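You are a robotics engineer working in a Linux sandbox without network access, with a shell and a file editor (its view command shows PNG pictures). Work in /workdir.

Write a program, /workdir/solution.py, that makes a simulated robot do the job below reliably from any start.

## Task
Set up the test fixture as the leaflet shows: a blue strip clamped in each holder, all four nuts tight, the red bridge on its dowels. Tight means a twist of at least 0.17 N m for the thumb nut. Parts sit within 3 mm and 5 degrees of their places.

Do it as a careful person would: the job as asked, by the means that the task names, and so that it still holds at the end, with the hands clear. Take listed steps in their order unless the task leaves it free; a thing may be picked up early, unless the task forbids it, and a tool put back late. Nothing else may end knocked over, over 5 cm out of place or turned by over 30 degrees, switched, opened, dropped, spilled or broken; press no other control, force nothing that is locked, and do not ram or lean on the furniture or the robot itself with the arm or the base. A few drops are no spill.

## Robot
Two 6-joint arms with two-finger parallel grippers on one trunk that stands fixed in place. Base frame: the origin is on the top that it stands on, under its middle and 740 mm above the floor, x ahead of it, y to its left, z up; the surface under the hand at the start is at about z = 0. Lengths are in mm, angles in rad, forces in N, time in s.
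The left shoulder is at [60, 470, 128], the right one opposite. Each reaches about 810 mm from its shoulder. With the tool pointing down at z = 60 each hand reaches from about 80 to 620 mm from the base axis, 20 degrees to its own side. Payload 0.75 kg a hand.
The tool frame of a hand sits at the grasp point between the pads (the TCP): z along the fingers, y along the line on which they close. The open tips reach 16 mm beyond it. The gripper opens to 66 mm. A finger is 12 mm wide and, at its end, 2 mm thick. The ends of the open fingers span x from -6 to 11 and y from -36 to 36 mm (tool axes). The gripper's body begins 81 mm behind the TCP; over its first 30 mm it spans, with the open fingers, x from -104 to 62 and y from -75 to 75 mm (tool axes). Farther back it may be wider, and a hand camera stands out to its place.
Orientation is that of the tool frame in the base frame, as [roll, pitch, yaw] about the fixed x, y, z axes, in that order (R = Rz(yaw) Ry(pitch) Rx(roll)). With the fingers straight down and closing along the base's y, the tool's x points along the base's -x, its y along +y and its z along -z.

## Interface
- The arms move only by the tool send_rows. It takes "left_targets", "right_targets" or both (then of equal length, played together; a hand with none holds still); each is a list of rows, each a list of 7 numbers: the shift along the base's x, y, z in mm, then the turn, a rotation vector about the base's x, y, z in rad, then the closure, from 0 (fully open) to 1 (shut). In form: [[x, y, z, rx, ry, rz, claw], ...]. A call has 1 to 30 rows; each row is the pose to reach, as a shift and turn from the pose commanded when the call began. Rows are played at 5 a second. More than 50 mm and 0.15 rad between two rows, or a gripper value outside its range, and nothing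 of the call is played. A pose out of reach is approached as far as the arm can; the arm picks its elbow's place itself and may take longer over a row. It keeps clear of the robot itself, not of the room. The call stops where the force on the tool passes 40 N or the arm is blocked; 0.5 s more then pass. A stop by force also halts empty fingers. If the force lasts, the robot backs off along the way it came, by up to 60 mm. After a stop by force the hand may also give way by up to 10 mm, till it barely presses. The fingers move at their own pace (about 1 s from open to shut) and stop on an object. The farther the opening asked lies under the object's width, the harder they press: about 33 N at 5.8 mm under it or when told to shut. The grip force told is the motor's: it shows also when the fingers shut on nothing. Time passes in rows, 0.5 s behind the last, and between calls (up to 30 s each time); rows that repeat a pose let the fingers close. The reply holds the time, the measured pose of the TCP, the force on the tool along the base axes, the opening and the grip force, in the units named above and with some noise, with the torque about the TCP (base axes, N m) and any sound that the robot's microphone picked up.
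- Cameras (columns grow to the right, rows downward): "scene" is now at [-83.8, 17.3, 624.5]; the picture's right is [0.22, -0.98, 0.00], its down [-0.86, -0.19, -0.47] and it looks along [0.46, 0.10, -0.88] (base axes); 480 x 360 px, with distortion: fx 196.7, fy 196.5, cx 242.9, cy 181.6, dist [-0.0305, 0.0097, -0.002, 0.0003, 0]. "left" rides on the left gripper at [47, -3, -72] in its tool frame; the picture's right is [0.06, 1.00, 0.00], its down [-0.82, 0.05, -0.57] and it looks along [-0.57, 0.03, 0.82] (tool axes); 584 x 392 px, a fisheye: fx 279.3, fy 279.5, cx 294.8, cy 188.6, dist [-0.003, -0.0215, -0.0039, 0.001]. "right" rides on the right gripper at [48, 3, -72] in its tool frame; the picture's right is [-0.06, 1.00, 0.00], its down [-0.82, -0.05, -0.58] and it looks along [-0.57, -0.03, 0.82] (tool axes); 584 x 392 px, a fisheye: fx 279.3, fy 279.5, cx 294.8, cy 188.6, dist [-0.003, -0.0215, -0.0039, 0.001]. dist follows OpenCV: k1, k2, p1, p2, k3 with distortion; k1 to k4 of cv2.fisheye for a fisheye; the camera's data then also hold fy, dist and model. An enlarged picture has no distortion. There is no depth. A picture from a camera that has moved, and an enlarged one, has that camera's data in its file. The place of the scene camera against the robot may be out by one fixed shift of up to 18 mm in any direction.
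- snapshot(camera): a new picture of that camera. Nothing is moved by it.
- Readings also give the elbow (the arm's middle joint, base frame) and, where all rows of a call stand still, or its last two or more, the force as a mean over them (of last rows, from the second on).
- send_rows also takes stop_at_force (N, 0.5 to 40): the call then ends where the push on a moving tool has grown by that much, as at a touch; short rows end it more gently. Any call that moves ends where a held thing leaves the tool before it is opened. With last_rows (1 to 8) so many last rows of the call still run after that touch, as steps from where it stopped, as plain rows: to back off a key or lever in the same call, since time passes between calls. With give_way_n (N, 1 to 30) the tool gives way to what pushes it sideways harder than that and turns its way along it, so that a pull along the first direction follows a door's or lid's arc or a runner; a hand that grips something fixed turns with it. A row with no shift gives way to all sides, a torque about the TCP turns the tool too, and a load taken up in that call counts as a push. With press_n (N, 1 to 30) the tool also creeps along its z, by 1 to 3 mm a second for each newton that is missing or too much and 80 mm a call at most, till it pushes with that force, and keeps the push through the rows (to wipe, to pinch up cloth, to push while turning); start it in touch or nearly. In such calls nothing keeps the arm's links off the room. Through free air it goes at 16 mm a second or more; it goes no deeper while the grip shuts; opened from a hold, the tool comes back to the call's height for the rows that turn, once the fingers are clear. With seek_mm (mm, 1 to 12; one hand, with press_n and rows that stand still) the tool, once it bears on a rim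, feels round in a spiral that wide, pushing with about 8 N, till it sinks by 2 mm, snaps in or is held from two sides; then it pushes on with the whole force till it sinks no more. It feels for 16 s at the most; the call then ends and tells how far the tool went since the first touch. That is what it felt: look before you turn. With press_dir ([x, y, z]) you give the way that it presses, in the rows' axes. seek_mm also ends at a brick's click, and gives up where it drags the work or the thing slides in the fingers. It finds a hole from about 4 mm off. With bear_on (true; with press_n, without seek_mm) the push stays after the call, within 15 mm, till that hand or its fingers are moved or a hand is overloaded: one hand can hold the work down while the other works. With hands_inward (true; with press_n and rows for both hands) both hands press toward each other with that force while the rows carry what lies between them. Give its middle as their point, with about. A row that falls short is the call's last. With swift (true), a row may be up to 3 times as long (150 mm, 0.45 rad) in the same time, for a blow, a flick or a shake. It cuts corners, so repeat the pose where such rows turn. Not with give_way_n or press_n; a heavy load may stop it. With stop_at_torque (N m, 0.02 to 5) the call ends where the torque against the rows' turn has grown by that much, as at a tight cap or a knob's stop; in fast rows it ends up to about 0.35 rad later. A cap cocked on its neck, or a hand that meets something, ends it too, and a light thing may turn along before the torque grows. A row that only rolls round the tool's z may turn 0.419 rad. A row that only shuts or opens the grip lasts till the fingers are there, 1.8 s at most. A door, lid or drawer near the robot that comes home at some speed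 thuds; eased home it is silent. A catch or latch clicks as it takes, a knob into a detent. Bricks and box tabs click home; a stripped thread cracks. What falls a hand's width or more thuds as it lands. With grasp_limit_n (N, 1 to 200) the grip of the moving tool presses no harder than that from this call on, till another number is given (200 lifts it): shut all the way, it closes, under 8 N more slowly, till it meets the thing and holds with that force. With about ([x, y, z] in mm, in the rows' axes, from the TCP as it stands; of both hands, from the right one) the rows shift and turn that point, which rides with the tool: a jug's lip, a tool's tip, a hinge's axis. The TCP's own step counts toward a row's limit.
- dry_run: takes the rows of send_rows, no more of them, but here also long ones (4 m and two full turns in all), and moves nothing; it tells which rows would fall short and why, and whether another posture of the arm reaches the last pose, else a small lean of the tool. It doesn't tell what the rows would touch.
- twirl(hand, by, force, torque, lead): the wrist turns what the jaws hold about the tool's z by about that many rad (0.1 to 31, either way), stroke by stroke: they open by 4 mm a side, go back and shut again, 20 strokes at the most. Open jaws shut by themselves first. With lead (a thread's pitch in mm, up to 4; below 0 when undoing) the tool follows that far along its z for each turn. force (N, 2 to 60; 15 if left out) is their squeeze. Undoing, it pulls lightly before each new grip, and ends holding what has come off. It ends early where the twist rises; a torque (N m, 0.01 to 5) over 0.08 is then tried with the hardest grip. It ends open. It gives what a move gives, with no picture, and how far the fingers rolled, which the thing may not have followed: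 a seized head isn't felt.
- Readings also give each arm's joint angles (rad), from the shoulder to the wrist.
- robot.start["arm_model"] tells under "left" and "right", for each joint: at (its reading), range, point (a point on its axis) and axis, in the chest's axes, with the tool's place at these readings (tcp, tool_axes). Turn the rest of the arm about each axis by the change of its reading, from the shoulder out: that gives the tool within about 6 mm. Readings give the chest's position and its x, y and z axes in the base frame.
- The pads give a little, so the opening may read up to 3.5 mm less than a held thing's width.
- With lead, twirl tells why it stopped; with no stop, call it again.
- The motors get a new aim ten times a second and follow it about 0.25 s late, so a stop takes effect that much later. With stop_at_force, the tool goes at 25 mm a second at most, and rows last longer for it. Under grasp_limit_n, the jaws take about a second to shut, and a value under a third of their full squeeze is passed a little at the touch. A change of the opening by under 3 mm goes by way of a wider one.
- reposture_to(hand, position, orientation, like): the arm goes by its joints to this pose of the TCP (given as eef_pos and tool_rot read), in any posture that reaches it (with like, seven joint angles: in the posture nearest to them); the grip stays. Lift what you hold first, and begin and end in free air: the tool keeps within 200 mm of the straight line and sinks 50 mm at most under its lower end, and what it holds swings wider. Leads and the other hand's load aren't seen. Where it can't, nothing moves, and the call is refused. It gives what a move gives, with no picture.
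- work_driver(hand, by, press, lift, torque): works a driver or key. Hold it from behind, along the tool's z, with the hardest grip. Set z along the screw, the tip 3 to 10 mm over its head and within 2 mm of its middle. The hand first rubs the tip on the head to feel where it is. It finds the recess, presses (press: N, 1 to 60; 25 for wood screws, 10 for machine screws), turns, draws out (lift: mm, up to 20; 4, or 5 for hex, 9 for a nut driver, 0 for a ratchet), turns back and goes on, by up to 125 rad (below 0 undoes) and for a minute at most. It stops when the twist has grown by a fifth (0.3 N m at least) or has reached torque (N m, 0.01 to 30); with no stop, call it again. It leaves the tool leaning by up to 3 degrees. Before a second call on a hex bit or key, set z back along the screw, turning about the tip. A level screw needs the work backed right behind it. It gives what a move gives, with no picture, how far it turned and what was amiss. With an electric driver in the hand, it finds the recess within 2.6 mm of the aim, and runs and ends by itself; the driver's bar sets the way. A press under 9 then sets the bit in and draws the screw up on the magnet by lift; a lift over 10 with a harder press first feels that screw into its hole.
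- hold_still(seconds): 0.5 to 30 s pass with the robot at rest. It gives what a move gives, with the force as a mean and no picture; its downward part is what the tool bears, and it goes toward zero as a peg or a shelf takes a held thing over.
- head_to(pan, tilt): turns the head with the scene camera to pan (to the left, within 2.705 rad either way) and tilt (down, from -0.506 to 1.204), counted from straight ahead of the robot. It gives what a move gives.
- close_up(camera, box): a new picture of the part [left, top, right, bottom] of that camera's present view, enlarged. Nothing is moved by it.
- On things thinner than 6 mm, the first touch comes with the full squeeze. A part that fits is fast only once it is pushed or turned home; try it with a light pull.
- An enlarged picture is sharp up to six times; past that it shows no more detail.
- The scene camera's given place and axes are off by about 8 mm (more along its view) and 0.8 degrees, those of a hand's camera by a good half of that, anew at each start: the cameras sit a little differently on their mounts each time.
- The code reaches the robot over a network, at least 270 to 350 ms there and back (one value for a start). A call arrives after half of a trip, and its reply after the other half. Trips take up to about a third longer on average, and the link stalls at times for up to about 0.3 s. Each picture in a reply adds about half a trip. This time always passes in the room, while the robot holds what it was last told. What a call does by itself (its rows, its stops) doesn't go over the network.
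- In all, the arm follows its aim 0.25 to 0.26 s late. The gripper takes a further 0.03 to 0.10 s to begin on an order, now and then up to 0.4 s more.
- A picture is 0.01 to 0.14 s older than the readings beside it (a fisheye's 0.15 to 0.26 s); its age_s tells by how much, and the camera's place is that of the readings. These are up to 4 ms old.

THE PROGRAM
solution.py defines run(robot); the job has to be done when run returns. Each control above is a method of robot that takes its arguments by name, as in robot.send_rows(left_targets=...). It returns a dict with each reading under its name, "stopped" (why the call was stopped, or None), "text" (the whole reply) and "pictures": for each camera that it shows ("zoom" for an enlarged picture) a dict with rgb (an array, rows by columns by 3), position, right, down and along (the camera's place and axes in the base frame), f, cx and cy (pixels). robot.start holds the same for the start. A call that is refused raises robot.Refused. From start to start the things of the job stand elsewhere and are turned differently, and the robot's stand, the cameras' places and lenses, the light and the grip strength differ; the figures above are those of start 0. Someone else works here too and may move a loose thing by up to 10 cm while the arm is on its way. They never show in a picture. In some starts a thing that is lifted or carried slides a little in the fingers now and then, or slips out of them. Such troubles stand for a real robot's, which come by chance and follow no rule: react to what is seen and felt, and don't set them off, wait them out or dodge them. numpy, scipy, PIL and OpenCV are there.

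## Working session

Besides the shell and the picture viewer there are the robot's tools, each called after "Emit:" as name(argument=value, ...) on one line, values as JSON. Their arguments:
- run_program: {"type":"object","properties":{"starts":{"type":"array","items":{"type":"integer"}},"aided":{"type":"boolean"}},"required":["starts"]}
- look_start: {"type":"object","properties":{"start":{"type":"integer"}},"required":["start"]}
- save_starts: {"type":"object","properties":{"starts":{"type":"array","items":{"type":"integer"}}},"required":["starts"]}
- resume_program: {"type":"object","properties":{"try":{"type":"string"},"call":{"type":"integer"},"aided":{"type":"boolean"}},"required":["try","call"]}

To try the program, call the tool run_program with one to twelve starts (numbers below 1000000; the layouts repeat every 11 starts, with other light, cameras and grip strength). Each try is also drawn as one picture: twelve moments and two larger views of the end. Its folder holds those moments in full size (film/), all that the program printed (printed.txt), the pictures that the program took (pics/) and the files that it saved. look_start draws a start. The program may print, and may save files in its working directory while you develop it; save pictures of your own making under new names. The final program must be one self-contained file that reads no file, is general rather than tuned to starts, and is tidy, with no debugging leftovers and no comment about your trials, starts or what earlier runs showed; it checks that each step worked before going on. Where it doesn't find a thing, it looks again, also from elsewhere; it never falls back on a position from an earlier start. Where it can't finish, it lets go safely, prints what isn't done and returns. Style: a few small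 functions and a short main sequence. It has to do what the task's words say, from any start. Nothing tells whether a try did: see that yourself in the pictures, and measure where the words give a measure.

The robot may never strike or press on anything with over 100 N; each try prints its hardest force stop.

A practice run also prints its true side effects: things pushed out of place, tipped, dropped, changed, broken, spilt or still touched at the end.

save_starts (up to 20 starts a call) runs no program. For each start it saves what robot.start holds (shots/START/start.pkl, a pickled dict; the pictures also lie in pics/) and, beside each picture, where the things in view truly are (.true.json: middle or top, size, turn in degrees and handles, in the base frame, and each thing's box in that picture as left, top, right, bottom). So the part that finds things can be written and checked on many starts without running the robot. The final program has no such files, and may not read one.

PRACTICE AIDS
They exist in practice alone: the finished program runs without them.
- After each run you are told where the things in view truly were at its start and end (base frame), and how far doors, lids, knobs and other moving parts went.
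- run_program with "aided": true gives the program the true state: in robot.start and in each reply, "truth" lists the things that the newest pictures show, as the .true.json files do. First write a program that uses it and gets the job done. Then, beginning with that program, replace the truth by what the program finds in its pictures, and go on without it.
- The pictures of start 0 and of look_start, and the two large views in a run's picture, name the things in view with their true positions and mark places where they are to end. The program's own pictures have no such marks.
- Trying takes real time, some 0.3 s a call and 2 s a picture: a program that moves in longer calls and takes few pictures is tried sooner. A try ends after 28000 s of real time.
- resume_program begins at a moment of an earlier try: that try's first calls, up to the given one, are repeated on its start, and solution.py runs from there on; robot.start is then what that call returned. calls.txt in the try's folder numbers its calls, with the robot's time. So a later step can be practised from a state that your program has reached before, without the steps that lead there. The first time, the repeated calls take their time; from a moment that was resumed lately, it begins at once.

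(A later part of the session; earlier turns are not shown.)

```bash
cd /workdir && cat src/c_job.py
```

```text
# ---------------------------------------------------------------- the bench

class Bench:
    """Where the base plate is, what is built on it so far, and where loose parts were last seen."""

    def __init__(self, robot):
        self.robot, self.camera = robot, None
        self.arms, self.at_work = [Arm(robot, side) for side in ("right", "left")], None
        self.built, self.loose = [(PLATE.solids, np.eye(4))], {}
        self.plate = self.find_plate()

    def look(self, middle, half):
        scene = View(self.robot.start["pictures"]["scene"])
        corners = scene.pixels(np.eye(4), np.c_[rectangle(-half, half, -half, half) + middle[:2], np.zeros(4)])
        corners = corners.clip(0, np.array(scene.rgb.shape[1::-1]) - 1)
        box = np.r_[corners.min(0), corners.max(0)].tolist()
        view = View(self.robot.close_up(camera="scene", box=box)["pictures"]["zoom"])
        if self.camera is not None:
            view.camera = self.camera
        return view

    def find_plate(self):
        for middle in ((150, 0), (200, 220), (200, -220)):
            for guess in self.look(middle, 200).candidates(PLATE, 0, middle, half=200, count=2):
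                view = self.look(guess[:2, 3], 130)
                fit = max((view.fit_part(PLATE, guess @ upright((0, 0, 0), yaw), doubt((5, 5, 12), .015))
                           for yaw in (0, np.pi)), key=lambda f: f.score)
                if fit.score > .55:
                    plate = upright((*fit.pose[:2, 3], 0), yaw_of(fit.pose))
                    self.camera = plate @ inv(fit.pose) @ view.camera
                    return plate
        raise Trouble("the base plate is not to be seen")

    def cover(self):
        return [(solids, self.plate @ B) for solids, B in self.built]

    def find(self, view, kind, middle, half, cover=()):
        """Poses of the loose parts of this kind in a view."""
        found = []
        taken = [T for solids, T in self.cover() if solids is kind.solids]
        for guess in view.candidates(kind, kind.rests_at, middle, half):
            if all(apart(guess, T) > 18 for T in found + taken):
                fit = view.fit_part(kind, guess, doubt((2, 2, 3), (.01, .01, .04)), [*cover, *self.cover()])
                if fit.score > kind.least and all(apart(fit.pose, T) > 18 for T in found + taken):
                    found.append(fit.pose)
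        return found

    def survey(self, kinds):
        self.clear()
        middles = [(120, 250 * s) for s in SIGNS]
        views = [self.look(middle, 210) for middle in middles]
        for kind in kinds:
            self.loose[kind] = [T for view, m in zip(views, middles) for T in self.find(view, kind, m, 250)]

    def next_part(self, kind, seat):
        if not self.loose[kind]:
            self.survey([kind])
        if not self.loose[kind]:
            raise Trouble("it is not to be seen")
        self.loose[kind].sort(key=lambda T: apart(T, seat))
        return self.loose[kind].pop(0)

    def clear(self):
        if self.at_work:
            self.at_work.park()
        self.at_work = None

    def arm_for(self, T):
        """The arm on that side of the plate, calibrated, with the other one out of its way."""
        arm = self.arms[int(T[1, 3] > self.plate[1, 3])]
        if arm is not self.at_work:
            self.clear()
        self.at_work = arm
        if not arm.errors.any():
            self.calibrate(arm)
        return arm

    def calibrate(self, arm):
        for shift, yaw in (((45, 50, 175), .7), ((60, 40, 160), 2.2), ((25, 30, 150), 0)):
            arm.travel(upright(self.plate[:3, 3] + np.multiply(shift, (1, arm.sign, 1)), -yaw * arm.sign) @ DOWN)
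            view = arm.look()
            arm.learn_mount(view)
            arm.learn_place(view, self)


# ---------------------------------------------------------------- the steps

def apart(A, B):
    return norm(A[:2, 3] - B[:2, 3])


def misfit(kind, T, goal):
    """How far the part's holes or ends are from those of the goal at the most: sideways, and in height."""
    ends = [(kind.span * s, 0, 0) for s in SIGNS]
    errors = apply(T, ends) - apply(goal, ends)
    return norm(errors[:, :2], axis=1).max(), abs(errors[:, 2]).max()


def facing(kind, T, yaw):
    """The same part's pose, counted with the yaw nearest to the given one."""
    turn = yaw - yaw_of(T)
    return T @ upright((0, 0, 0), turn if kind.round else np.pi * round(turn / np.pi))


@dataclass
class Grasp:
    kind: Kind
    width: float
    held: np.ndarray    # the part's pose in the tool frame
    source: np.ndarray
    seat: np.ndarray


def choose_grasp(arm, kind, part, seat):
    """The least leaning grasp that the arm can take both where the part lies and at its seat."""
    def reachable(T):
        heading = arm.heading(T)
        yaws = heading + arm.sign * np.array([0, .6, -.6, 1.2]) if kind.round else [heading / 2]
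        turned = (facing(kind, T, yaw - hold.yaw) for yaw in yaws)
        return next((P for P in turned if arm.reaches(P @ hand)), None)

    for hold in kind.holds:
        arm.grip(min(hold.width + 14, 60))
        for lean in (0, -.25, .2, -.4, .35, .5):
            tips = raised(upright(hold.place, hold.yaw), 4 * abs(lean))
            hand = tips @ pose(turn=(0, lean, 0)) @ DOWN @ pose((-3, 0, -FINGERTIP))
            if (end := reachable(seat)) is not None and (start := reachable(part)) is not None:
                return Grasp(kind, hold.width, inv(hand), start, end)
    raise Trouble("it is out of reach")


def step_down(arm, held, goal, down, gain=.8):
    """Goes down by so much and steers what is held towards the goal. Returns its height over the goal."""
    dx, dy, _, _, _, yaw = gain * offset(goal, arm.true_pose() @ held)
    arm.send([arm.sway(*np.clip((dx, dy), -3, 3), down, np.clip(yaw, -.1, .1)) * share for share in (.5, 1)])
    return (arm.true_pose() @ held - goal)[2, 3]


def come_down(arm, kind, held, goal):
    """Comes onto the goal from above only, so that the big joints never have to turn back."""
    over = (arm.true_pose() @ held - goal)[2, 3]
    for _ in range(14):
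        if over < 1 and misfit(kind, arm.true_pose() @ held, goal)[0] < .6:
            break
        over = step_down(arm, held, goal, np.clip(.8 * over, 0, 6))


def pick(arm, bench, grasp):
    kind, hand = grasp.kind, inv(grasp.held)
    arm.travel(raised(grasp.source @ hand, 70))
    for height in (30, 12):
        found = bench.find(arm.look(), kind, grasp.source[:2, 3], 100, [arm.fingers()])
        found = [facing(kind, T, yaw_of(grasp.source)) for T in found if apart(T, grasp.source) < 25]
        if not found:
            raise Trouble("it is not where it was")
        grasp.source = upright(found[0][:3, 3], yaw_of(found[0]))
        arm.move(raised(grasp.source @ hand, height), step=10)
    come_down(arm, kind, grasp.held, grasp.source)
    arm.grip(0)
    if abs(arm.read("finger_gap") - grasp.width) > 4.5:
        raise Trouble("the fingers missed it")


def see_held(arm, bench, grasp):
    view = arm.look()
    arm.learn_place(view, bench, [(grasp.kind.solids, arm.true_pose() @ grasp.held)])
    guess = arm.true_pose() @ grasp.held
    fit = view.fit_part(grasp.kind, guess, doubt(2, .03), [arm.fingers()])
    if fit.score < grasp.kind.least:
        raise Trouble("it is not to be seen in the hand")
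    grasp.held = inv(arm.true_pose()) @ facing(grasp.kind, fit.pose, yaw_of(guess))


def lower(arm, grasp, goal, steer_above):
    """Lowers the part until it bears on something. Returns its height over the goal."""
    heights = [np.inf] * 6
    while len(heights) < 36 and heights[-1] > -5:
        heights.append(step_down(arm, grasp.held, goal, 3, gain=.6 * (heights[-1] > steer_above)))
        push = arm.read("contact_force")[2]
        print("   ", offset(arm.true_pose() @ grasp.held, goal) * [1, 1, 1, 57, 57, 57], push)
        if push > 18 or (push > 8 and heights[-3] - heights[-1] < 1) or heights[-7] - heights[-1] < 1.5:
            break
    return heights[-1]


def wiggle(arm):
    """Feels round in a spiral, out and in again."""
    turns = np.linspace(0, 1, 28)
    arm.send([arm.sway(z.real, z.imag) for z in 4.5 * np.sin(np.pi * turns) * np.exp(6j * np.pi * turns)])


def place(arm, bench, grasp):
    kind, seat = grasp.kind, grasp.seat
    hand_height = (seat @ inv(grasp.held) - seat)[2, 3]
    arm.travel(raised(seat @ inv(grasp.held), kind.entry + 30), height=112 + hand_height)
    see_held(arm, bench, grasp)
    arm.move(raised(seat @ inv(grasp.held), kind.entry + 14), step=6)
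    come_down(arm, kind, grasp.held, raised(seat, kind.entry + 6))
    see_held(arm, bench, grasp)
    come_down(arm, kind, grasp.held, raised(seat, kind.entry + 2))
    over = lower(arm, grasp, seat, kind.entry - 3)
    if over > 1.2:
        wiggle(arm)
        over = lower(arm, grasp, seat, np.inf)
    if over > 3.5:
        raise Trouble("it does not go down on its seat")


def release(arm, width):
    arm.grip(min(width + 14, 60))
    arm.move(raised(arm.true_pose(), 55), step=8)


def check_seat(arm, bench, kind, seat):
    view = arm.look()
    arm.learn_place(view, bench, [(kind.solids, seat)])
    fit = view.fit_part(kind, seat, doubt(2, .03), [arm.fingers(), *bench.cover()])
    sideways, height = misfit(kind, fit.pose, seat)
    print("seated", kind.name, offset(fit.pose, seat) * [1, 1, 1, 57, 57, 57], round(fit.score, 2))
    if fit.score < kind.least or sideways > 2.5 or height > 2:
        raise Trouble("it does not sit in its place")
    bench.built.append((kind.solids, inv(bench.plate) @ seat))


def put_back(arm, grasp):
    """Returns what is still in the hand to where it was taken from."""
    if arm.opening == 0 and abs(arm.read("finger_gap") - grasp.width) < 4.5:
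        arm.travel(raised(grasp.source @ inv(grasp.held), 20), height=150)
        lower(arm, grasp, grasp.source, 0)
    release(arm, grasp.width)


def install(bench, kind, seat):
    for _ in range(3):
        part, grasp = bench.next_part(kind, seat), None
        arm = bench.arm_for(part)
        print("=====", kind.name, part[:3, 3])
        try:
            grasp = choose_grasp(arm, kind, part, seat)
            pick(arm, bench, grasp)
            place(arm, bench, grasp)
            release(arm, grasp.width)
            return check_seat(arm, bench, kind, seat)
        except Trouble as trouble:
            print("TROUBLE", trouble)
            bench.loose[kind] = []
            if grasp:
                put_back(arm, grasp)
    raise Trouble("no try worked")


NUT_RUN = 5  # from the start of the thread to the disc
STROKE = 2.7


def tighten(bench, seat):
    arm, held = bench.arm_for(seat), inv(pose((0, 0, 4 + FINGERTIP)) @ DOWN)
    print("===== tighten")
    seat = upright(seat[:3, 3], STROKE / 2 - .5 * arm.sign)
    arm.opening = 36
    arm.travel(raised(seat @ inv(held), 75))
    arm.reposture(raised(seat @ inv(held), 70))
    arm.move(raised(seat @ inv(held), 25), step=10)
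    arm.learn_place(arm.look(), bench)
    arm.move(raised(seat @ inv(held), 12), step=6)
    come_down(arm, NUT, held, seat)
    for _ in range(18):
        arm.grip(0)
        arm.send([arm.sway(0, 0, 3)])
        arm.roll(STROKE)
        twist = arm.read("wrist_torque")[2]
        print("stroke", twist, offset(arm.true_pose() @ held, seat)[:3], arm.read("joint angles"))
        arm.send([arm.sway(0, 0, -2.6)])
        arm.grip(34)
        if abs(twist) > .3:
            break
        arm.roll(-STROKE)
    release(arm, 24.5)
    bench.built = [(solids, B) for solids, B in bench.built if solids is not NUT.solids or apart(bench.plate @ B, seat) > 1]
    check_seat(arm, bench, NUT, raised(seat, -NUT_RUN))


SEATS = {HOLDER: [pose((0, y, z)) for y, z in PADS],
         STRIP: [pose((0, y, z + 17.2)) for y, z in PADS],
         DISC: [pose((x, y, z + 20)) for x, y, z in STUDS],
         NUT: [pose((x, y, z + 29 + NUT_RUN)) for x, y, z in STUDS],
         BRIDGE: [upright((0, PADS[0][0], PLATE_TOP), np.pi / 2)]}


def install_all(bench, kind):
    """The seats farthest from the parts come first."""
    seats = [bench.plate @ seat for seat in SEATS[kind]]
    for seat in sorted(seats, key=lambda seat: -sum(apart(seat, T) for T in bench.loose[kind])):
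        install(bench, kind, seat)


def run(robot):
    bench = Bench(robot)
    bench.survey(SEATS)
    for kind in (HOLDER, STRIP, DISC, NUT):
        install_all(bench, kind)
    for seat in SEATS[NUT][::-1]:
        try:
            tighten(bench, bench.plate @ seat)
        except Trouble as trouble:
            print("TROUBLE", trouble)
    install_all(bench, BRIDGE)
    bench.clear()
```

```bash
cd /workdir && ls runs/ && ls runs/009_start6 | head -20 && grep -n "tighten" runs/009_start6/printed.txt | head; sed -n '/===== tighten/,$p' runs/009_start6/printed.txt | head -130 | cut -c1-210
```

```text
002_start0
003_start0
004_start0
004_start1
004_start4
004_start8
005_start4
006_start1
007_start2
007_start4
007_start5
008_start2
008_start5
008_start6
008_start9
009_start2
009_start6
009_start9
calls.txt
film
film.png
fit_0002.png
fit_0004.png
fit_0006.png
fit_0008.png
fit_0010.png
fit_0016.png
fit_0018.png
fit_0032.png
fit_0045.png
fit_0066.png
fit_0090.png
fit_0092.png
fit_0104.png
fit_0127.png
fit_0129.png
fit_0139.png
fit_0143.png
850:===== tighten
852:  #545 t865 tighten r [0 0 0] -> [ 77.9 -27.1 165.6] [  0.3   0.3 105.9] F [0.5, 2.0, 4.5] gap 35.7 0.1 
854:  #547 close_up tighten
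860:  #552 t876 tighten r [-0.  0. -3.] -> [ 77.8 -27.1  97.6] [ -0.4   0.  106.1] F [0.7, 0.4, 8.1] gap 23.3 32.1 
863:  #554 t880 tighten r [-0.   0.   2.6] -> [ 77.7 -27.   97.2] [  0.2   0.  -48.4] F [0.1, 5.5, 4.0] gap 23.3 31.6 
867:  #558 t886 tighten r [-0.  0. -3.] -> [ 77.7 -27.5  96.2] [ -0.    0.1 105.8] F [-0.4, -1.5, 7.3] gap 23.4 32.1 
870:  #560 t890 tighten r [-0.   0.   2.6] -> [ 77.2 -26.5  95.5] [  0.2   0.  -48.5] F [-0.3, -5.9, 0.6] gap 23.3 32.1 
874:  #564 t897 tighten r [-0.  0. -3.] -> [ 77.8 -27.5  94.5] [ -0.1   0.  105.7] F [1.1, 3.4, 7.6] gap 23.8 32.1 
877:  #566 t901 tighten r [-0.   0.   2.6] -> [ 77.1 -26.7  94.3] [  0.1   0.1 -48.5] F [0.4, -5.9, 0.3] gap 23.7 32.3 
881:  #570 t908 tighten r [-0.  0. -3.] -> [ 78.1 -28.1  93.8] [ -0.1   0.3 105.7] F [0.6, -0.2, 6.3] gap 23.9 31.8 
===== tighten
  #544 t864 move r [-0.9 -3.9 43. ] -> [ 78.2 -24.8 173.3] [  0.5  -0.3 105.9] F [0.5, 4.9, -4.3] gap 35.7 0.1 
  #545 t865 tighten r [0 0 0] -> [ 77.9 -27.1 165.6] [  0.3   0.3 105.9] F [0.5, 2.0, 4.5] gap 35.7 0.1 
  #546 t867 move r [ -0.6   0.8 -42.5] -> [ 77.5 -26.8 122.4] [  0.    0.5 106.1] F [1.0, 0.9, 4.8] gap 35.7 0.0 
  #547 close_up tighten
      fit base plate score 0.63 size 4349 d [-0.25  0.23 -0.21  0.06  0.13  0.01] at [126.95  31.78  -0.21]
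  #548 t870 move r [ -0.3   0.6 -12.5] -> [ 77.5 -26.6 110.1] [ -0.3  -0.1 106. ] F [0.2, -0.7, 4.0] gap 35.7 0.1 
  #549 t871 step_down r [-0.3  0.1 -6. ] -> [ 77.1 -26.1 104.3] [ -0.3  -0.2 106.1] F [0.4, 1.2, 4.6] gap 35.7 0.1 
  #550 t873 step_down r [ 0.  -0.3 -5.1] -> [ 76.8 -27.   98.9] [ -0.3  -0.2 106.1] F [1.1, 1.7, 4.8] gap 35.7 0.0 
  #551 t874 grip r [0. 0. 0.] -> [ 77.8 -27.1  97.6] [ -0.4   0.  106.1] F [0.5, -4.8, 2.3] gap 23.3 32.0 
  #552 t876 tighten r [-0.  0. -3.] -> [ 77.8 -27.1  97.6] [ -0.4   0.  106.1] F [0.7, 0.4, 8.1] gap 23.3 32.1 
  #553 t878 roll r [0. 0. 0.] -> [ 77.7 -27.   97.1] [  0.2   0.  -48.4] F [-0.1, 2.7, 8.8] gap 23.3 32.1 
stroke 0.11 [ 0.62 -0.48 -0.89] [1.53 0.41 0.   1.45 0.02 1.27 2.4 ]
  #554 t880 tighten r [-0.   0.   2.6] -> [ 77.7 -27.   97.2] [  0.2   0.  -48.4] F [0.1, 5.5, 4.0] gap 23.3 31.6 
  #555 t881 grip r [0. 0. 0.] -> [ 76.8 -27.3  96.8] [  0.1   0.  -48.9] F [-0.3, -1.9, 1.4] gap 34.0 0.0 
  #556 t884 roll r [0. 0. 0.] -> [ 76.3 -27.5  96.3] [  0.   -0.1 105.6] F [0.1, -2.9, 1.7] gap 34.0 0.1 
  #557 t885 grip r [0. 0. 0.] -> [ 77.7 -27.5  96.3] [ -0.    0.  105.8] F [-0.3, -8.6, 0.2] gap 23.4 33.0 
  #558 t886 tighten r [-0.  0. -3.] -> [ 77.7 -27.5  96.2] [ -0.    0.1 105.8] F [-0.4, -1.5, 7.3] gap 23.4 32.1 
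  #559 t889 roll r [0. 0. 0.] -> [ 77.2 -26.5  95.5] [  0.2   0.  -48.4] F [0.1, -0.4, 4.7] gap 23.3 31.4 
stroke 0.06 [ 0.1  -0.07 -2.49] [1.53 0.41 0.   1.45 0.02 1.27 2.4 ]
  #560 t890 tighten r [-0.   0.   2.6] -> [ 77.2 -26.5  95.5] [  0.2   0.  -48.5] F [-0.3, -5.9, 0.6] gap 23.3 32.1 
  #561 t892 grip r [0. 0. 0.] -> [ 76.5 -27.4  95.6] [  0.1  -0.2 -49. ] F [0.7, -3.1, 0.6] gap 34.4 0.1 
  #562 t894 roll r [0. 0. 0.] -> [ 76.2 -27.7  94.7] [ -0.    0.1 105.8] F [-0.4, -2.5, 1.2] gap 34.4 0.0 
  #563 t896 grip r [0. 0. 0.] -> [ 77.8 -27.5  94.5] [ -0.1   0.  105.7] F [0.8, 2.5, 2.9] gap 23.8 32.1 
  #564 t897 tighten r [-0.  0. -3.] -> [ 77.8 -27.5  94.5] [ -0.1   0.  105.7] F [1.1, 3.4, 7.6] gap 23.8 32.1 
  #565 t900 roll r [0. 0. 0.] -> [ 77.1 -26.7  94.3] [  0.1   0.1 -48.5] F [1.6, -1.1, 4.1] gap 23.7 32.0 
stroke 0.01 [-0.03 -0.19 -3.71] [1.53 0.41 0.   1.45 0.03 1.26 2.4 ]
  #566 t901 tighten r [-0.   0.   2.6] -> [ 77.1 -26.7  94.3] [  0.1   0.1 -48.5] F [0.4, -5.9, 0.3] gap 23.7 32.3 
  #567 t902 grip r [0. 0. 0.] -> [ 76.6 -27.8  94.1] [ -0.1  -0.2 -48.4] F [0.7, -4.9, 0.6] gap 33.5 0.1 
  #568 t905 roll r [0. 0. 0.] -> [ 76.2 -28.2  94. ] [  0.    0.3 105.6] F [0.0, -7.2, -0.2] gap 33.5 0.0 
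  #569 t907 grip r [0. 0. 0.] -> [ 78.1 -28.1  93.8] [ -0.1   0.3 105.7] F [-0.1, -6.4, 0.3] gap 23.9 31.5 
  #570 t908 tighten r [-0.  0. -3.] -> [ 78.1 -28.1  93.8] [ -0.1   0.3 105.7] F [0.6, -0.2, 6.3] gap 23.9 31.8 
  #571 t911 roll r [0. 0. 0.] -> [ 76.7 -26.   93.6] [  0.3   0.1 -48.2] F [1.2, 6.6, 6.6] gap 23.9 31.8 
stroke 0.1 [-0.41  0.56 -4.41] [1.53 0.41 0.   1.45 0.02 1.26 2.4 ]
  #572 t912 tighten r [-0.   0.   2.6] -> [ 76.7 -26.   93.6] [  0.2   0.1 -48.5] F [-0.1, -5.3, 0.2] gap 23.9 32.1 
  #573 t913 grip r [0. 0. 0.] -> [ 76.7 -27.3  93.6] [  0.   -0.1 -48.6] F [-0.1, -5.5, -0.6] gap 34.0 0.1 
  #574 t916 roll r [0. 0. 0.] -> [ 76.4 -27.8  93.5] [  0.    0.2 105.6] F [0.2, -4.2, -0.3] gap 34.0 0.0 
  #575 t918 grip r [0. 0. 0.] -> [ 78.  -27.8  93.3] [ -0.1   0.2 105.6] F [0.5, -5.6, -0.9] gap 23.9 31.9 
  #576 t919 tighten r [-0.  0. -3.] -> [ 78.  -27.8  93.3] [ -0.1   0.2 105.6] F [0.9, -1.1, 7.0] gap 23.9 32.3 
  #577 t922 roll r [0. 0. 0.] -> [ 77.2 -26.5  92.9] [  0.1   0.  -48.2] F [-0.2, 5.7, 4.7] gap 24.0 31.9 
stroke 0.12 [ 0.05 -0.03 -5.11] [1.53 0.41 0.   1.45 0.02 1.26 2.39]
  #578 t923 tighten r [-0.   0.   2.6] -> [ 77.2 -26.5  92.9] [  0.1   0.  -48.3] F [0.9, 1.6, 0.2] gap 24.0 32.0 
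  #579 t924 grip r [0. 0. 0.] -> [ 76.6 -27.7  92.7] [ -0.1  -0.2 -48.8] F [0.0, -3.3, -0.2] gap 34.0 0.1 
  #580 t927 roll r [0. 0. 0.] -> [ 76.6 -28.3  92.6] [ -0.    0.4 105.4] F [-0.1, -5.3, -1.3] gap 34.0 0.0 
  #581 t928 grip r [0. 0. 0.] -> [ 78.2 -28.2  92.9] [ -0.    0.5 105.7] F [0.0, -7.4, 0.5] gap 23.4 31.7 
  #582 t930 tighten r [-0.  0. -3.] -> [ 78.2 -28.2  92.9] [ -0.    0.5 105.7] F [0.6, -1.6, 4.2] gap 23.4 31.9 
  #583 t932 roll r [0. 0. 0.] -> [ 76.7 -26.   92.4] [  0.2   0.1 -48.3] F [-0.1, 4.2, 4.3] gap 23.4 32.4 
stroke 0.06 [-0.44  0.53 -5.6 ] [1.53 0.41 0.   1.45 0.02 1.26 2.4 ]
  #584 t934 tighten r [-0.   0.   2.6] -> [ 76.6 -26.   92.4] [  0.2   0.  -48.4] F [0.7, -4.3, -0.3] gap 23.4 32.0 
  #585 t935 grip r [0. 0. 0.] -> [ 76.4 -27.6  92.1] [ -0.1  -0.3 -49. ] F [0.6, -6.3, -1.8] gap 34.3 0.1 
  #586 t938 roll r [0. 0. 0.] -> [ 76.3 -27.3  91.9] [ -0.1   0.2 105.7] F [0.8, 6.1, 3.0] gap 34.3 0.0 
  #587 t939 grip r [0. 0. 0.] -> [ 77.8 -27.6  92.1] [ -0.1   0.2 105.6] F [0.6, 0.6, -0.6] gap 23.1 31.8 
  #588 t940 tighten r [-0.  0. -3.] -> [ 77.9 -27.6  92.1] [ -0.1   0.2 105.6] F [1.0, 5.3, 6.4] gap 23.1 32.2 
  #589 t943 roll r [0. 0. 0.] -> [ 77.3 -27.   91.8] [  0.    0.  -48.5] F [-0.4, 0.3, 2.1] gap 23.1 32.4 
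stroke 0.02 [ 0.16 -0.54 -6.2 ] [1.53 0.41 0.   1.45 0.03 1.26 2.4 ]
  #590 t944 tighten r [-0.   0.   2.6] -> [ 77.2 -27.   91.8] [  0.    0.  -48.6] F [0.3, -4.6, -0.5] gap 23.1 31.9 
  #591 t946 grip r [0. 0. 0.] -> [ 77.2 -28.4  91.6] [ -0.3  -0.4 -48.6] F [-0.1, -5.4, -0.9] gap 34.1 0.0 
  #592 t948 roll r [0. 0. 0.] -> [ 76.1 -28.6  91.8] [  0.2   0.5 105.7] F [0.5, -1.6, 1.0] gap 34.1 0.1 
  #593 t950 grip r [0. 0. 0.] -> [ 77.9 -28.5  91.9] [  0.1   0.5 105.9] F [-0.1, -7.9, 0.2] gap 23.4 32.5 
  #594 t951 tighten r [-0.  0. -3.] -> [ 77.9 -28.5  91.9] [  0.1   0.5 105.9] F [0.2, -2.9, 4.8] gap 23.4 32.2 
  #595 t954 roll r [0. 0. 0.] -> [ 76.9 -26.1  91.4] [  0.3   0.1 -48.1] F [0.2, -3.0, 0.4] gap 22.9 32.5 
stroke 0.05 [-0.22  0.47 -6.6 ] [1.53 0.41 0.   1.45 0.02 1.26 2.39]
  #596 t955 tighten r [-0.   0.   2.6] -> [ 76.9 -26.1  91.4] [  0.3   0.  -48.4] F [0.2, -4.1, -1.1] gap 22.9 32.1 
  #597 t956 grip r [0. 0. 0.] -> [ 76.7 -27.1  91.2] [  0.   -0.1 -48.6] F [0.2, -3.9, -0.2] gap 34.5 0.1 
  #598 t959 roll r [0. 0. 0.] -> [ 76.  -27.8  91.2] [  0.    0.3 105.7] F [0.1, -2.3, -0.7] gap 34.5 0.0 
  #599 t961 grip r [0. 0. 0.] -> [ 77.9 -28.   91.1] [  0.1   0.3 105.6] F [-0.3, 0.5, 0.0] gap 23.5 31.7 
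  #600 t962 tighten r [-0.  0. -3.] -> [ 77.9 -28.   91.1] [  0.1   0.3 105.6] F [0.3, 4.7, 6.6] gap 23.5 32.6 
  #601 t965 roll r [0. 0. 0.] -> [ 77.1 -26.4  90.7] [  0.2   0.1 -48.2] F [1.2, 6.4, 2.8] gap 23.4 32.2 
stroke 0.08 [-0.05  0.14 -7.29] [1.53 0.41 0.   1.45 0.02 1.26 2.39]
  #602 t966 tighten r [-0.   0.   2.6] -> [ 77.1 -26.4  90.7] [  0.2   0.1 -48.4] F [0.6, -4.8, -0.4] gap 23.4 32.1 
  #603 t967 grip r [0. 0. 0.] -> [ 76.8 -27.8  90.7] [ -0.1  -0.3 -48.9] F [-0.7, -2.3, -0.7] gap 34.2 0.0 
  #604 t970 roll r [0. 0. 0.] -> [ 76.4 -27.6  90.7] [ -0.    0.2 105.8] F [0.2, -0.4, 0.5] gap 34.2 0.1 
  #605 t972 grip r [0. 0. 0.] -> [ 77.8 -27.7  90.5] [ -0.2   0.2 105.7] F [1.6, 0.7, 0.1] gap 23.6 31.7 
  #606 t973 tighten r [-0.  0. -3.] -> [ 77.8 -27.7  90.5] [ -0.2   0.2 105.7] F [0.6, 5.3, 7.5] gap 23.6 32.2 
  #607 t976 roll r [0. 0. 0.] -> [ 77.4 -26.6  90.2] [  0.1   0.  -48.5] F [0.3, 9.6, 7.2] gap 23.5 32.0 
stroke 0.1 [ 0.25 -0.11 -7.81] [1.53 0.41 0.   1.46 0.03 1.26 2.4 ]
  #608 t977 tighten r [-0.   0.   2.6] -> [ 77.4 -26.6  90.2] [  0.1   0.  -48.5] F [0.7, 3.6, -0.1] gap 23.5 32.6 
  #609 t978 grip r [0. 0. 0.] -> [ 77.1 -28.2  90. ] [ -0.2  -0.3 -48.5] F [-0.5, -5.6, -1.8] gap 33.7 0.0 
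  #610 t981 roll r [0. 0. 0.] -> [ 77.  -28.3  90. ] [  0.1   0.4 105.6] F [0.1, -6.4, -2.5] gap 33.7 0.1 
  #611 t982 grip r [0. 0. 0.] -> [ 77.9 -28.3  90.4] [  0.1   0.4 105.8] F [1.2, -6.5, -0.5] gap 24.1 32.4 
  #612 t984 tighten r [-0.  0. -3.] -> [ 77.9 -28.2  90.4] [  0.1   0.4 105.8] F [-0.2, -1.3, 5.2] gap 24.1 31.7 
  #613 t986 roll r [0. 0. 0.] -> [ 76.8 -25.9  90.1] [  0.2   0.1 -48.6] F [0.5, 7.0, 4.1] gap 24.1 31.5 
stroke 0.0 [-0.37  0.66 -7.91] [1.53 0.41 0.   1.46 0.03 1.25 2.4 ]
  #614 t988 tighten r [-0.   0.   2.6] -> [ 76.8 -25.9  90.1] [  0.2   0.1 -48.6] F [1.2, 2.3, 0.0] gap 24.1 32.2 
  #615 t989 grip r [0. 0. 0.] -> [ 76.6 -27.4  89.7] [ -0.1  -0.2 -48.6] F [0.4, 1.7, -1.0] gap 33.9 0.1 
  #616 t992 roll r [0. 0. 0.] -> [ 76.3 -28.2  89.6] [  0.1   0.4 105.8] F [-0.6, 0.5, 1.3] gap 33.9 0.1 
  #617 t993 grip r [0. 0. 0.] -> [ 78.1 -28.4  89.7] [  0.1   0.4 105.6] F [0.2, -6.1, 0.1] gap 23.5 31.8 
  #618 t994 tighten r [-0.  0. -3.] -> [ 78.1 -28.4  89.7] [  0.1   0.4 105.6] F [-0.3, -1.6, 5.2] gap 23.5 32.4 
  #619 t997 roll r [0. 0. 0.] -> [ 76.6 -25.9  89.3] [  0.2   0.1 -48.4] F [1.6, 6.6, 3.8] gap 23.5 31.9 
stroke 0.07 [-0.56  0.63 -8.71] [1.53 0.41 0.   1.46 0.03 1.25 2.4 ]
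  #620 t998 tighten r [-0.   0.   2.6] -> [ 76.6 -26.   89.3] [  0.2   0.1 -48.4] F [0.0, 3.3, 0.6] gap 23.5 32.2 
  #621 t1000 grip r [0. 0. 0.] -> [ 76.  -27.4  89.3] [ -0.1  -0.2 -48.6] F [0.5, 1.1, -0.7] gap 34.7 0.0 
  #622 t1003 roll r [0. 0. 0.] -> [ 76.1 -28.3  89.2] [  0.    0.4 105.5] F [0.3, -4.7, -1.1] gap 34.7 0.1 
  #623 t1005 grip r [0. 0. 0.] -> [ 78.3 -28.5  89.1] [  0.    0.5 105.5] F [0.1, -5.7, 0.5] gap 23.5 32.6 
  #624 t1006 tighten r [-0.  0. -3.] -> [ 78.3 -28.5  89.1] [  0.    0.5 105.5] F [0.7, -1.4, 4.7] gap 23.5 32.4 
  #625 t1009 roll r [0. 0. 0.] -> [ 76.6 -25.9  88.7] [  0.2   0.1 -48.2] F [1.1, -0.5, 0.7] gap 23.5 32.2 
stroke 0.03 [-0.56  0.61 -9.31] [1.53 0.41 0.   1.46 0.02 1.25 2.4 ]
  #626 t1010 tighten r [-0.   0.   2.6] -> [ 76.6 -25.9  88.7] [  0.2   0.  -48.4] F [0.7, 4.9, 0.5] gap 23.5 32.0 
  #627 t1011 grip r [0. 0. 0.] -> [ 76.8 -27.5  88.8] [ -0.1  -0.3 -48.9] F [0.5, -2.7, -1.0] gap 34.3 0.1 
  #628 t1014 roll r [0. 0. 0.] -> [ 77.  -27.6  88.8] [ -0.    0.3 105.6] F [0.2, 0.8, 0.6] gap 34.3 0.0 
  #629 t1016 grip r [0. 0. 0.] -> [ 77.8 -27.7  88.7] [ -0.1   0.3 105.9] F [0.4, 0.5, -0.8] gap 23.2 31.9 
  #630 t1017 tighten r [-0.  0. -3.] -> [ 77.8 -27.7  88.7] [ -0.1   0.3 105.9] F [1.3, 5.4, 5.8] gap 23.2 32.1 
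  #631 t1019 roll r [0. 0. 0.] -> [ 77.3 -26.4  88.7] [  0.2   0.  -47.6] F [0.4, 8.0, 5.2] gap 23.2 32.2 
stroke 0.19 [ 0.18  0.1  -9.29] [1.53 0.41 0.   1.46 0.02 1.25 2.38]
  #632 t1021 tighten r [-0.   0.   2.6] -> [ 77.3 -26.4  88.8] [  0.2   0.  -47.9] F [0.7, 4.9, 0.8] gap 23.2 32.7 
  #633 t1022 grip r [0. 0. 0.] -> [ 76.5 -28.   88.8] [ -0.1  -0.4 -48.5] F [-0.1, -4.8, 0.1] gap 34.5 0.0 
  #634 t1025 roll r [0. 0. 0.] -> [ 76.8 -28.4  88.9] [ -0.    0.4 105.7] F [-0.5, -7.7, -1.1] gap 34.5 0.1 
  #635 t1026 grip r [0. 0. 0.] -> [ 77.9 -28.4  89. ] [ -0.    0.5 105.8] F [0.3, -6.5, -0.1] gap 23.6 31.6 
  #636 t1028 tighten r [-0.  0. -3.] -> [ 77.9 -28.4  89. ] [ -0.    0.5 105.8] F [0.3, -2.4, 4.7] gap 23.6 31.7 
  #637 t1030 roll r [0. 0. 0.] -> [ 60.1 -19.1  90.6] [  0.9   1.8 -43. ] F [-1.0, -5.8, -1.3] gap 0.0 24.0 stopped in row 9 (right hand): the held thing left the tool; the commanded pose is now the measured on
TROUBLE stopped in row 9 (right hand): the held thing left the tool; the commanded pose is now the measured one
===== tighten
  #638 t1032 move r [-0.2 -0.1 47.3] -> [ 59.  -19.  127.2] [ -0.    1.2 -42.9] F [0.5, 2.6, -6.6] gap 35.8 0.2 
  #639 t1037 move r [118.5  -7.6  45.7] -> [178.1 -26.1 185.1] [  2.3   2.5 105.5] F [-3.6, -12.9, -4.8] gap 35.8 0.0 
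  #640 t1039 tighten r [0 0 0] -> [178.1 -26.1 152.2] [  1.2   1.8 105.7] F [4.8, 18.0, 3.4] gap 35.8 0.1 
  #641 t1040 move r [ -0.8  -0.3 -29.1] -> [176.2 -27.6 123.6] [ -0.1   0.1 106.1] F [4.4, 15.8, 1.1] gap 35.8 0.1 
  #642 close_up tighten
      fit base plate score 0.67 size 4409 d [ 0.32  0.4   0.26  0.1  -0.08  0.16] at [127.52  31.94   0.26]
  #643 t1043 move r [  1.3   1.5 -13.3] -> [176.4 -26.6 115.8] [ -0.5  -0.6 106. ] F [2.3, 8.2, 2.0] gap 35.8 0.1 
  #644 t1045 step_down r [ 0.5 -0.1 -6. ] -> [176.4 -26.1 112.4] [ -0.6  -0.8 106. ] F [1.5, 6.8, 4.0] gap 35.8 0.0 
  #645 t1046 step_down r [ 0.5 -0.5 -6. ] -> [176.8 -26.6 108.4] [ -0.8  -1.  106.1] F [0.1, 4.5, 4.6] gap 35.8 0.0 
  #646 t1048 step_down r [ 0.2 -0.2 -6. ] -> [177.4 -27.7 102.9] [ -0.8  -1.1 106.1] F [0.7, 3.3, 3.5] gap 35.8 0.1 
  #647 t1049 step_down r [-0.3  0.6 -3.9] -> [177.6 -27.2 100.2] [ -0.9  -1.2 106.1] F [1.2, 0.8, 3.6] gap 35.8 0.0 
  #648 t1051 step_down r [-0.4  0.1 -1.7] -> [177.7 -26.6  98.3] [ -0.9  -1.2 106.1] F [0.9, 1.4, 5.1] gap 35.8 0.1 
  #649 t1052 step_down r [-0.5 -0.3 -0.3] -> [177.9 -27.3  97.4] [ -0.7  -1.1 106.1] F [0.8, 2.5, 3.4] gap 35.8 0.0 
  #650 t1054 step_down r [-0.6  0.3  0. ] -> [177.4 -27.8  94.9] [ -0.7  -1.1 106.1] F [0.1, -1.0, 1.2] gap 35.8 0.2 
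  #651 t1055 step_down r [-0.3  0.6  0. ] -> [177.4 -27.8  94.8] [ -0.7  -1.1 106.1] F [-1.2, -4.0, 0.1] gap 35.8 0.1 
  #652 t1056 step_down r [-0.3  0.6  0. ] -> [176.8 -26.6  94.1] [ -0.7  -1.5 105.6] F [1.5, 6.6, 2.0] gap 35.8 0.1 
  #653 t1058 grip r [0. 0. 0.] -> [177.5 -26.8  94.2] [ -0.7  -1.5 105.5] F [0.7, 1.6, 0.7] gap 23.3 32.3 
  #654 t1059 tighten r [-0.  0. -3.] -> [177.5 -26.8  94.1] [ -0.7  -1.6 105.6] F [2.8, 6.6, 7.7] gap 23.3 31.7 
```

View /workdir/start0/pics/000_scene.png

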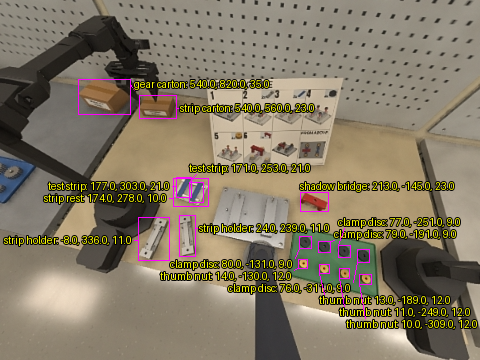

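```bash
cd /workdir && grep -l twirl runs/*/calls.txt; grep -h twirl runs/*/calls.txt | head -20; grep -h "twirl" runs/*/printed.txt | head; grep -n "twirl" src_v1/*.py; sed -n 540,552p runs/009_start6/calls.txt | cut -c1-200
```

```text
runs/007_start2/calls.txt
runs/007_start4/calls.txt
runs/007_start5/calls.txt
347 664.9 s twirl
349 742.7 s twirl
351 773.3 s twirl
391 879.0 s twirl
426 973.8 s twirl
462 1104.5 s twirl
464 1167.5 s twirl
466 1239.0 s twirl
328 565.6 s twirl
363 645.3 s twirl
394 732.1 s twirl
430 848.4 s twirl
432 924.0 s twirl
434 995.2 s twirl
323 575.1 s twirl
src_v1/c_job.py:147:            arm.reply = arm.robot.twirl(hand=arm.side, by=20, lead=1, torque=.25)
540 856.4 s send_rows
541 857.8 s send_rows
542 860.3 s send_rows
543 860.7 s close_up
544 863.5 s send_rows
545 864.6 s reposture_to
546 866.7 s send_rows
547 867.0 s close_up
548 869.6 s send_rows
549 871.1 s send_rows
550 872.6 s send_rows
551 874.2 s send_rows
552 875.5 s send_rows
```

```bash
cd /workdir && for s in 6 9; do echo "--- $s"; grep -E "===== tighten|^stroke|TROUBLE|seated thumb" runs/009_start$s/printed.txt | awk '/^stroke/{printf "%s ", $2; next} {print ""; print}' | cut -c1-220; done
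```

```text
--- 6

TROUBLE stopped in row 6 (left hand): the held thing left the tool; the commanded pose is now the measured one

seated thumb nut [ 1.09  0.77 -1.64  0.51 -1.   -0.06] 0.85

seated thumb nut [ 0.14  0.92 -0.86  1.19  0.16  0.03] 0.86

seated thumb nut [ 1.04  0.01 -1.17  0.19 -0.73  0.03] 0.83

seated thumb nut [ 0.44  0.26 -1.19  0.33 -0.56  0.03] 0.8

===== tighten
0.11 0.06 0.01 0.1 0.12 0.06 0.02 0.05 0.08 0.1 0.0 0.07 0.03 0.19 
TROUBLE stopped in row 9 (right hand): the held thing left the tool; the commanded pose is now the measured one

===== tighten
0.11 0.03 0.05 0.09 0.08 0.09 0.08 0.08 0.06 0.04 0.06 0.06 0.04 0.11 
TROUBLE stopped in row 9 (right hand): the held thing left the tool; the commanded pose is now the measured one

===== tighten
0.05 -0.03 0.0 0.06 0.09 0.1 0.07 0.03 0.04 0.06 0.0 0.07 0.05 0.01 0.45 
seated thumb nut [ 0.02 -1.38 -1.6  -0.58  0.41  0.01] 0.81

===== tighten
0.09 0.09 0.09 0.12 0.06 0.0 0.12 0.03 0.1 -0.03 0.11 -0.06 -0.01 0.06 0.29 
TROUBLE stopped in row 8 (left hand): the force on the tool passed its limit at 56 N (the readings are from after the stop); the commanded pose is now the measured one
--- 9

TROUBLE it is not to be seen in the hand

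TROUBLE it is not where it was

seated thumb nut [ 0.27  1.22 -0.8  -0.07 -0.28  0.  ] 0.77

seated thumb nut [-0.24  1.95 -1.06  0.34 -0.51 -0.09] 0.79

seated thumb nut [-0.14 -0.2  -0.45  0.18  0.5   0.04] 0.73

seated thumb nut [-0.1   0.07 -0.74  0.22 -0.55 -0.03] 0.74

===== tighten
0.03 0.08 0.07 0.07 0.03 0.09 0.07 0.12 0.05 0.06 0.09 0.1 0.18 0.14 0.36 
seated thumb nut [-0.02 -0.54 -0.36 -1.37 -0.9  -0.04] 0.71

===== tighten
0.09 0.02 0.07 0.07 0.01 0.08 0.05 0.03 0.09 0.1 0.05 0.03 0.11 0.11 
TROUBLE stopped in row 9 (right hand): the held thing left the tool; the commanded pose is now the measured one

===== tighten
0.09 0.03 0.08 0.04 0.1 0.07 0.02 0.04 0.08 0.08 0.21 0.28 0.17 0.16 0.37 
seated thumb nut [-0.45 -0.65 -2.52 -0.93  0.54 -0.03] 0.83

TROUBLE it does not sit in its place

===== tighten
0.1 0.09 0.0 0.08 0.01 0.07 0.02 0.13 0.11 0.11 0.21 0.13 0.07 0.18 0.26 
TROUBLE stopped in row 7 (left hand): the force on the tool passed its limit at 44 N (the readings are from after the stop); the commanded pose is now the measured one
```

```bash
cd /workdir && python3 - <<'E'
import pickle,glob
for d in sorted(glob.glob('runs/007_*')):
    try: L=pickle.load(open(d+'/log.pkl','rb'))
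    except Exception as e: print(d,e); continue
    for e in L['log']:
        if e['call']=='twirl':
            print(d,e['n'],e['args']); print('   ',[l for l in e['reply']['text'].split('\n') if not l.startswith(('left_','right_','chest','head'))], e['reply']['stopped'])
E
```

```text
runs/007_start2 347 {'hand': 'left', 'by': 20, 'lead': 1, 'torque': 0.25}
    ['time: 664.9', 'fingers rolled: 4.346', 'strokes: 6'] None
runs/007_start2 349 {'hand': 'left', 'by': 20, 'lead': 1, 'torque': 0.25}
    ['time: 742.7', 'fingers rolled: 0.75', 'strokes: 3'] None
runs/007_start2 351 {'hand': 'left', 'by': 20, 'lead': 1, 'torque': 0.25}
    ['time: 773.3', 'fingers rolled: 0.052', 'strokes: 3', 'stopped: the arm has no room for the strokes'] the arm has no room for the strokes
runs/007_start2 391 {'hand': 'left', 'by': 20, 'lead': 1, 'torque': 0.25}
    ['time: 879.0', 'fingers rolled: 4.59', 'strokes: 6', 'stopped: the arm has no room for the strokes'] the arm has no room for the strokes
runs/007_start2 426 {'hand': 'left', 'by': 20, 'lead': 1, 'torque': 0.25}
    ['time: 973.8', 'fingers rolled: 2.426', 'strokes: 5', 'stopped: the arm has no room for the strokes'] the arm has no room for the strokes
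runs/007_start2 462 {'hand': 'left', 'by': 20, 'lead': 1, 'torque': 0.25}
    ['time: 1104.5', 'fingers rolled: 6.475', 'strokes: 5'] None
runs/007_start2 464 {'hand': 'left', 'by': 20, 'lead': 1, 'torque': 0.25}
    ['time: 1167.5', 'fingers rolled: 3.159', 'strokes: 4'] None
runs/007_start2 466 {'hand': 'left', 'by': 20, 'lead': 1, 'torque': 0.25}
    ['time: 1239.0', 'fingers rolled: 0.471', 'strokes: 2', 'stopped: the grip shut on nothing'] the grip shut on nothing
runs/007_start4 328 {'hand': 'right', 'by': 20, 'lead': 1, 'torque': 0.25}
    ['time: 565.6', 'fingers rolled: 0.332', 'strokes: 1', 'stopped: the grip shut on nothing'] the grip shut on nothing
runs/007_start4 363 {'hand': 'right', 'by': 20, 'lead': 1, 'torque': 0.25}
    ['time: 645.3', 'fingers rolled: 1.798', 'strokes: 5', 'stopped: the arm has no room for the strokes'] the arm has no room for the strokes
runs/007_start4 394 {'hand': 'right', 'by': 20, 'lead': 1, 'torque': 0.25}
    ['time: 732.1', 'fingers rolled: 1.972', 'strokes: 5', 'stopped: the arm has no room for the strokes'] the arm has no room for the strokes
runs/007_start4 430 {'hand': 'right', 'by': 20, 'lead': 1, 'torque': 0.25}
    ['time: 848.4', 'fingers rolled: 5.62', 'strokes: 7'] None
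runs/007_start4 432 {'hand': 'right', 'by': 20, 'lead': 1, 'torque': 0.25}
    ['time: 924.0', 'fingers rolled: 5.236', 'strokes: 5'] None
runs/007_start4 434 {'hand': 'right', 'by': 20, 'lead': 1, 'torque': 0.25}
    ['time: 995.2', 'fingers rolled: 3.176', 'strokes: 4'] None
runs/007_start5 323 {'hand': 'right', 'by': 20, 'lead': 1, 'torque': 0.25}
    ['time: 575.1', 'fingers rolled: 1.972', 'strokes: 5', 'stopped: the arm has no room for the strokes'] the arm has no room for the strokes
```

```bash
cd /workdir && sed -n '/===== tighten/,$p' runs/009_start9/printed.txt | grep -E "stroke|TROUBLE|=====" | cut -c1-120
```

```text
===== tighten
stroke 0.03 [-0.55  0.05 -1.51] [1.52 0.41 0.   1.45 0.01 1.29 2.41]
stroke 0.08 [-1.21  0.7  -3.4 ] [1.52 0.41 0.   1.45 0.01 1.29 2.41]
stroke 0.07 [-1.51  0.85 -4.29] [1.52 0.41 0.   1.45 0.01 1.28 2.41]
stroke 0.07 [-1.14  0.62 -5.3 ] [1.52 0.41 0.   1.45 0.01 1.28 2.41]
stroke 0.03 [-1.84  1.27 -6.09] [1.52 0.41 0.   1.45 0.01 1.28 2.41]
stroke 0.09 [-0.65  0.37 -7.29] [1.52 0.42 0.   1.45 0.01 1.28 2.41]
stroke 0.07 [-1.32  1.18 -7.78] [1.52 0.42 0.   1.45 0.01 1.28 2.41]
stroke 0.12 [-1.28  1.51 -8.18] [1.52 0.42 0.   1.45 0.01 1.27 2.41]
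stroke 0.05 [-1.48  1.36 -8.68] [1.52 0.42 0.   1.45 0.01 1.27 2.41]
stroke 0.06 [-2.08  1.95 -8.87] [1.53 0.42 0.   1.46 0.01 1.27 2.41]
stroke 0.09 [-1.4   1.16 -9.07] [1.52 0.42 0.   1.46 0.01 1.27 2.4 ]
stroke 0.1 [-2.37  1.92 -8.87] [1.53 0.42 0.   1.46 0.01 1.26 2.41]
stroke 0.18 [-1.39  1.12 -8.98] [1.52 0.42 0.   1.46 0.01 1.27 2.4 ]
stroke 0.14 [-1.64  1.53 -9.08] [1.52 0.42 0.   1.46 0.01 1.27 2.41]
stroke 0.36 [-6.3   6.49 -8.83] [1.54 0.42 0.   1.46 0.01 1.25 2.38]
===== tighten
stroke 0.09 [ 0.01 -0.74 -1.36] [1.31 0.44 0.   1.4  0.02 1.29 2.19]
stroke 0.02 [-0.64  0.3  -3.95] [1.31 0.45 0.   1.4  0.02 1.28 2.19]
stroke 0.07 [-0.52 -0.18 -4.95] [1.31 0.45 0.   1.4  0.02 1.28 2.19]
stroke 0.07 [-0.93  0.13 -5.55] [1.31 0.45 0.   1.4  0.02 1.28 2.19]
stroke 0.01 [-1.19  0.72 -6.35] [1.31 0.45 0.   1.4  0.02 1.28 2.19]
stroke 0.08 [-0.35 -0.09 -7.14] [1.31 0.45 0.   1.4  0.02 1.28 2.19]
stroke 0.05 [-0.52  0.01 -7.44] [1.31 0.45 0.   1.4  0.02 1.28 2.19]
stroke 0.03 [-1.26  0.57 -8.25] [1.31 0.45 0.   1.4  0.02 1.27 2.19]
stroke 0.09 [-0.6   0.04 -8.24] [1.31 0.45 0.   1.4  0.02 1.27 2.19]
stroke 0.1 [-0.74  0.26 -8.04] [1.31 0.45 0.   1.4  0.02 1.27 2.19]
stroke 0.05 [-0.72  0.34 -8.14] [1.31 0.45 0.   1.4  0.02 1.27 2.19]
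stroke 0.03 [-0.65 -0.15 -8.14] [1.31 0.45 0.   1.4  0.02 1.27 2.19]
stroke 0.11 [-0.53  0.17 -8.14] [1.31 0.45 0.   1.4  0.02 1.27 2.19]
stroke 0.11 [ 0.75 -1.54 -8.25] [1.31 0.45 0.   1.41 0.02 1.27 2.19]
TROUBLE stopped in row 9 (right hand): the held thing left the tool; the commanded pose is now the measured one
===== tighten
stroke 0.09 [ 0.92  0.7  -1.54] [ 1.55  0.15  0.    1.91 -0.01  1.02 -0.32]
stroke 0.03 [ 0.67 -0.47 -3.  ] [ 1.55  0.15  0.    1.91 -0.01  1.01 -0.32]
stroke 0.08 [ 0.94  0.59 -4.22] [ 1.55  0.15  0.    1.92 -0.01  1.01 -0.32]
stroke 0.04 [ 0.67 -0.04 -5.04] [ 1.55  0.15  0.    1.92 -0.01  1.01 -0.33]
stroke 0.1 [ 0.33 -0.65 -5.58] [ 1.55  0.15  0.    1.92 -0.01  1.   -0.32]
stroke 0.07 [ 0.72  0.17 -6.6 ] [ 1.55  0.16  0.    1.92 -0.01  1.01 -0.33]
stroke 0.02 [ 0.69 -0.49 -7.46] [ 1.55  0.16  0.    1.92 -0.01  1.   -0.32]
stroke 0.04 [ 0.48 -0.54 -7.74] [ 1.55  0.16  0.    1.92 -0.01  1.   -0.33]
stroke 0.08 [ 0.36 -1.14 -8.27] [ 1.55  0.16  0.    1.92 -0.01  1.   -0.32]
stroke 0.08 [ 0.51 -0.91 -8.65] [ 1.55  0.16  0.    1.92 -0.01  1.   -0.32]
stroke 0.21 [ 0.69 -0.36 -8.53] [ 1.55  0.16  0.    1.92 -0.01  1.   -0.31]
stroke 0.28 [ 0.68  0.17 -8.81] [ 1.55  0.16  0.    1.92 -0.01  1.   -0.3 ]
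stroke 0.17 [ 0.92  0.4  -8.72] [ 1.55  0.16  0.    1.92 -0.01  1.   -0.31]
stroke 0.16 [ 0.87  0.1  -8.82] [ 1.55  0.16  0.    1.92 -0.01  1.   -0.31]
stroke 0.37 [ 2.    5.06 -8.67] [ 1.54  0.15  0.    1.93 -0.01  1.01 -0.29]
TROUBLE it does not sit in its place
===== tighten
stroke 0.1 [ 0.86  1.58 -2.75] [ 1.28  0.2   0.    1.84 -0.01  1.05 -0.58]
stroke 0.09 [ 0.35 -0.22 -3.3 ] [ 1.29  0.2   0.    1.84 -0.01  1.04 -0.57]
stroke 0.0 [ 0.72  0.47 -4.17] [ 1.29  0.21  0.    1.84 -0.01  1.04 -0.58]
stroke 0.08 [ 0.72  0.54 -4.54] [ 1.29  0.21  0.    1.84 -0.01  1.04 -0.58]
stroke 0.01 [ 0.65  0.33 -5.26] [ 1.29  0.21  0.    1.84 -0.01  1.04 -0.59]
stroke 0.07 [ 0.79  0.49 -5.76] [ 1.29  0.21  0.    1.84 -0.01  1.04 -0.58]
stroke 0.02 [ 0.49  0.03 -6.76] [ 1.29  0.21  0.    1.85 -0.01  1.03 -0.58]
stroke 0.13 [ 0.75  0.47 -6.84] [ 1.29  0.21  0.    1.85 -0.01  1.03 -0.58]
stroke 0.11 [ 0.68  0.43 -7.54] [ 1.29  0.21  0.    1.85 -0.01  1.03 -0.57]
stroke 0.11 [ 0.73  0.48 -7.83] [ 1.29  0.21  0.    1.85 -0.01  1.03 -0.58]
stroke 0.21 [ 0.78  0.3  -7.85] [ 1.29  0.21  0.    1.85 -0.01  1.03 -0.57]
stroke 0.13 [ 0.81  0.7  -7.74] [ 1.29  0.21  0.    1.85 -0.01  1.03 -0.58]
stroke 0.07 [ 0.79  0.92 -7.84] [ 1.29  0.21  0.    1.85 -0.01  1.03 -0.57]
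stroke 0.18 [ 0.64  1.19 -7.9 ] [ 1.29  0.21  0.    1.85 -0.01  1.03 -0.57]
stroke 0.26 [ 3.54 11.88 -7.77] [ 1.27  0.2   0.    1.86 -0.02  1.06 -0.56]
TROUBLE stopped in row 7 (left hand): the force on the tool passed its limit at 44 N (the readings are from after the st
===== bridge [ 176.86 -153.63   -0.25]
```

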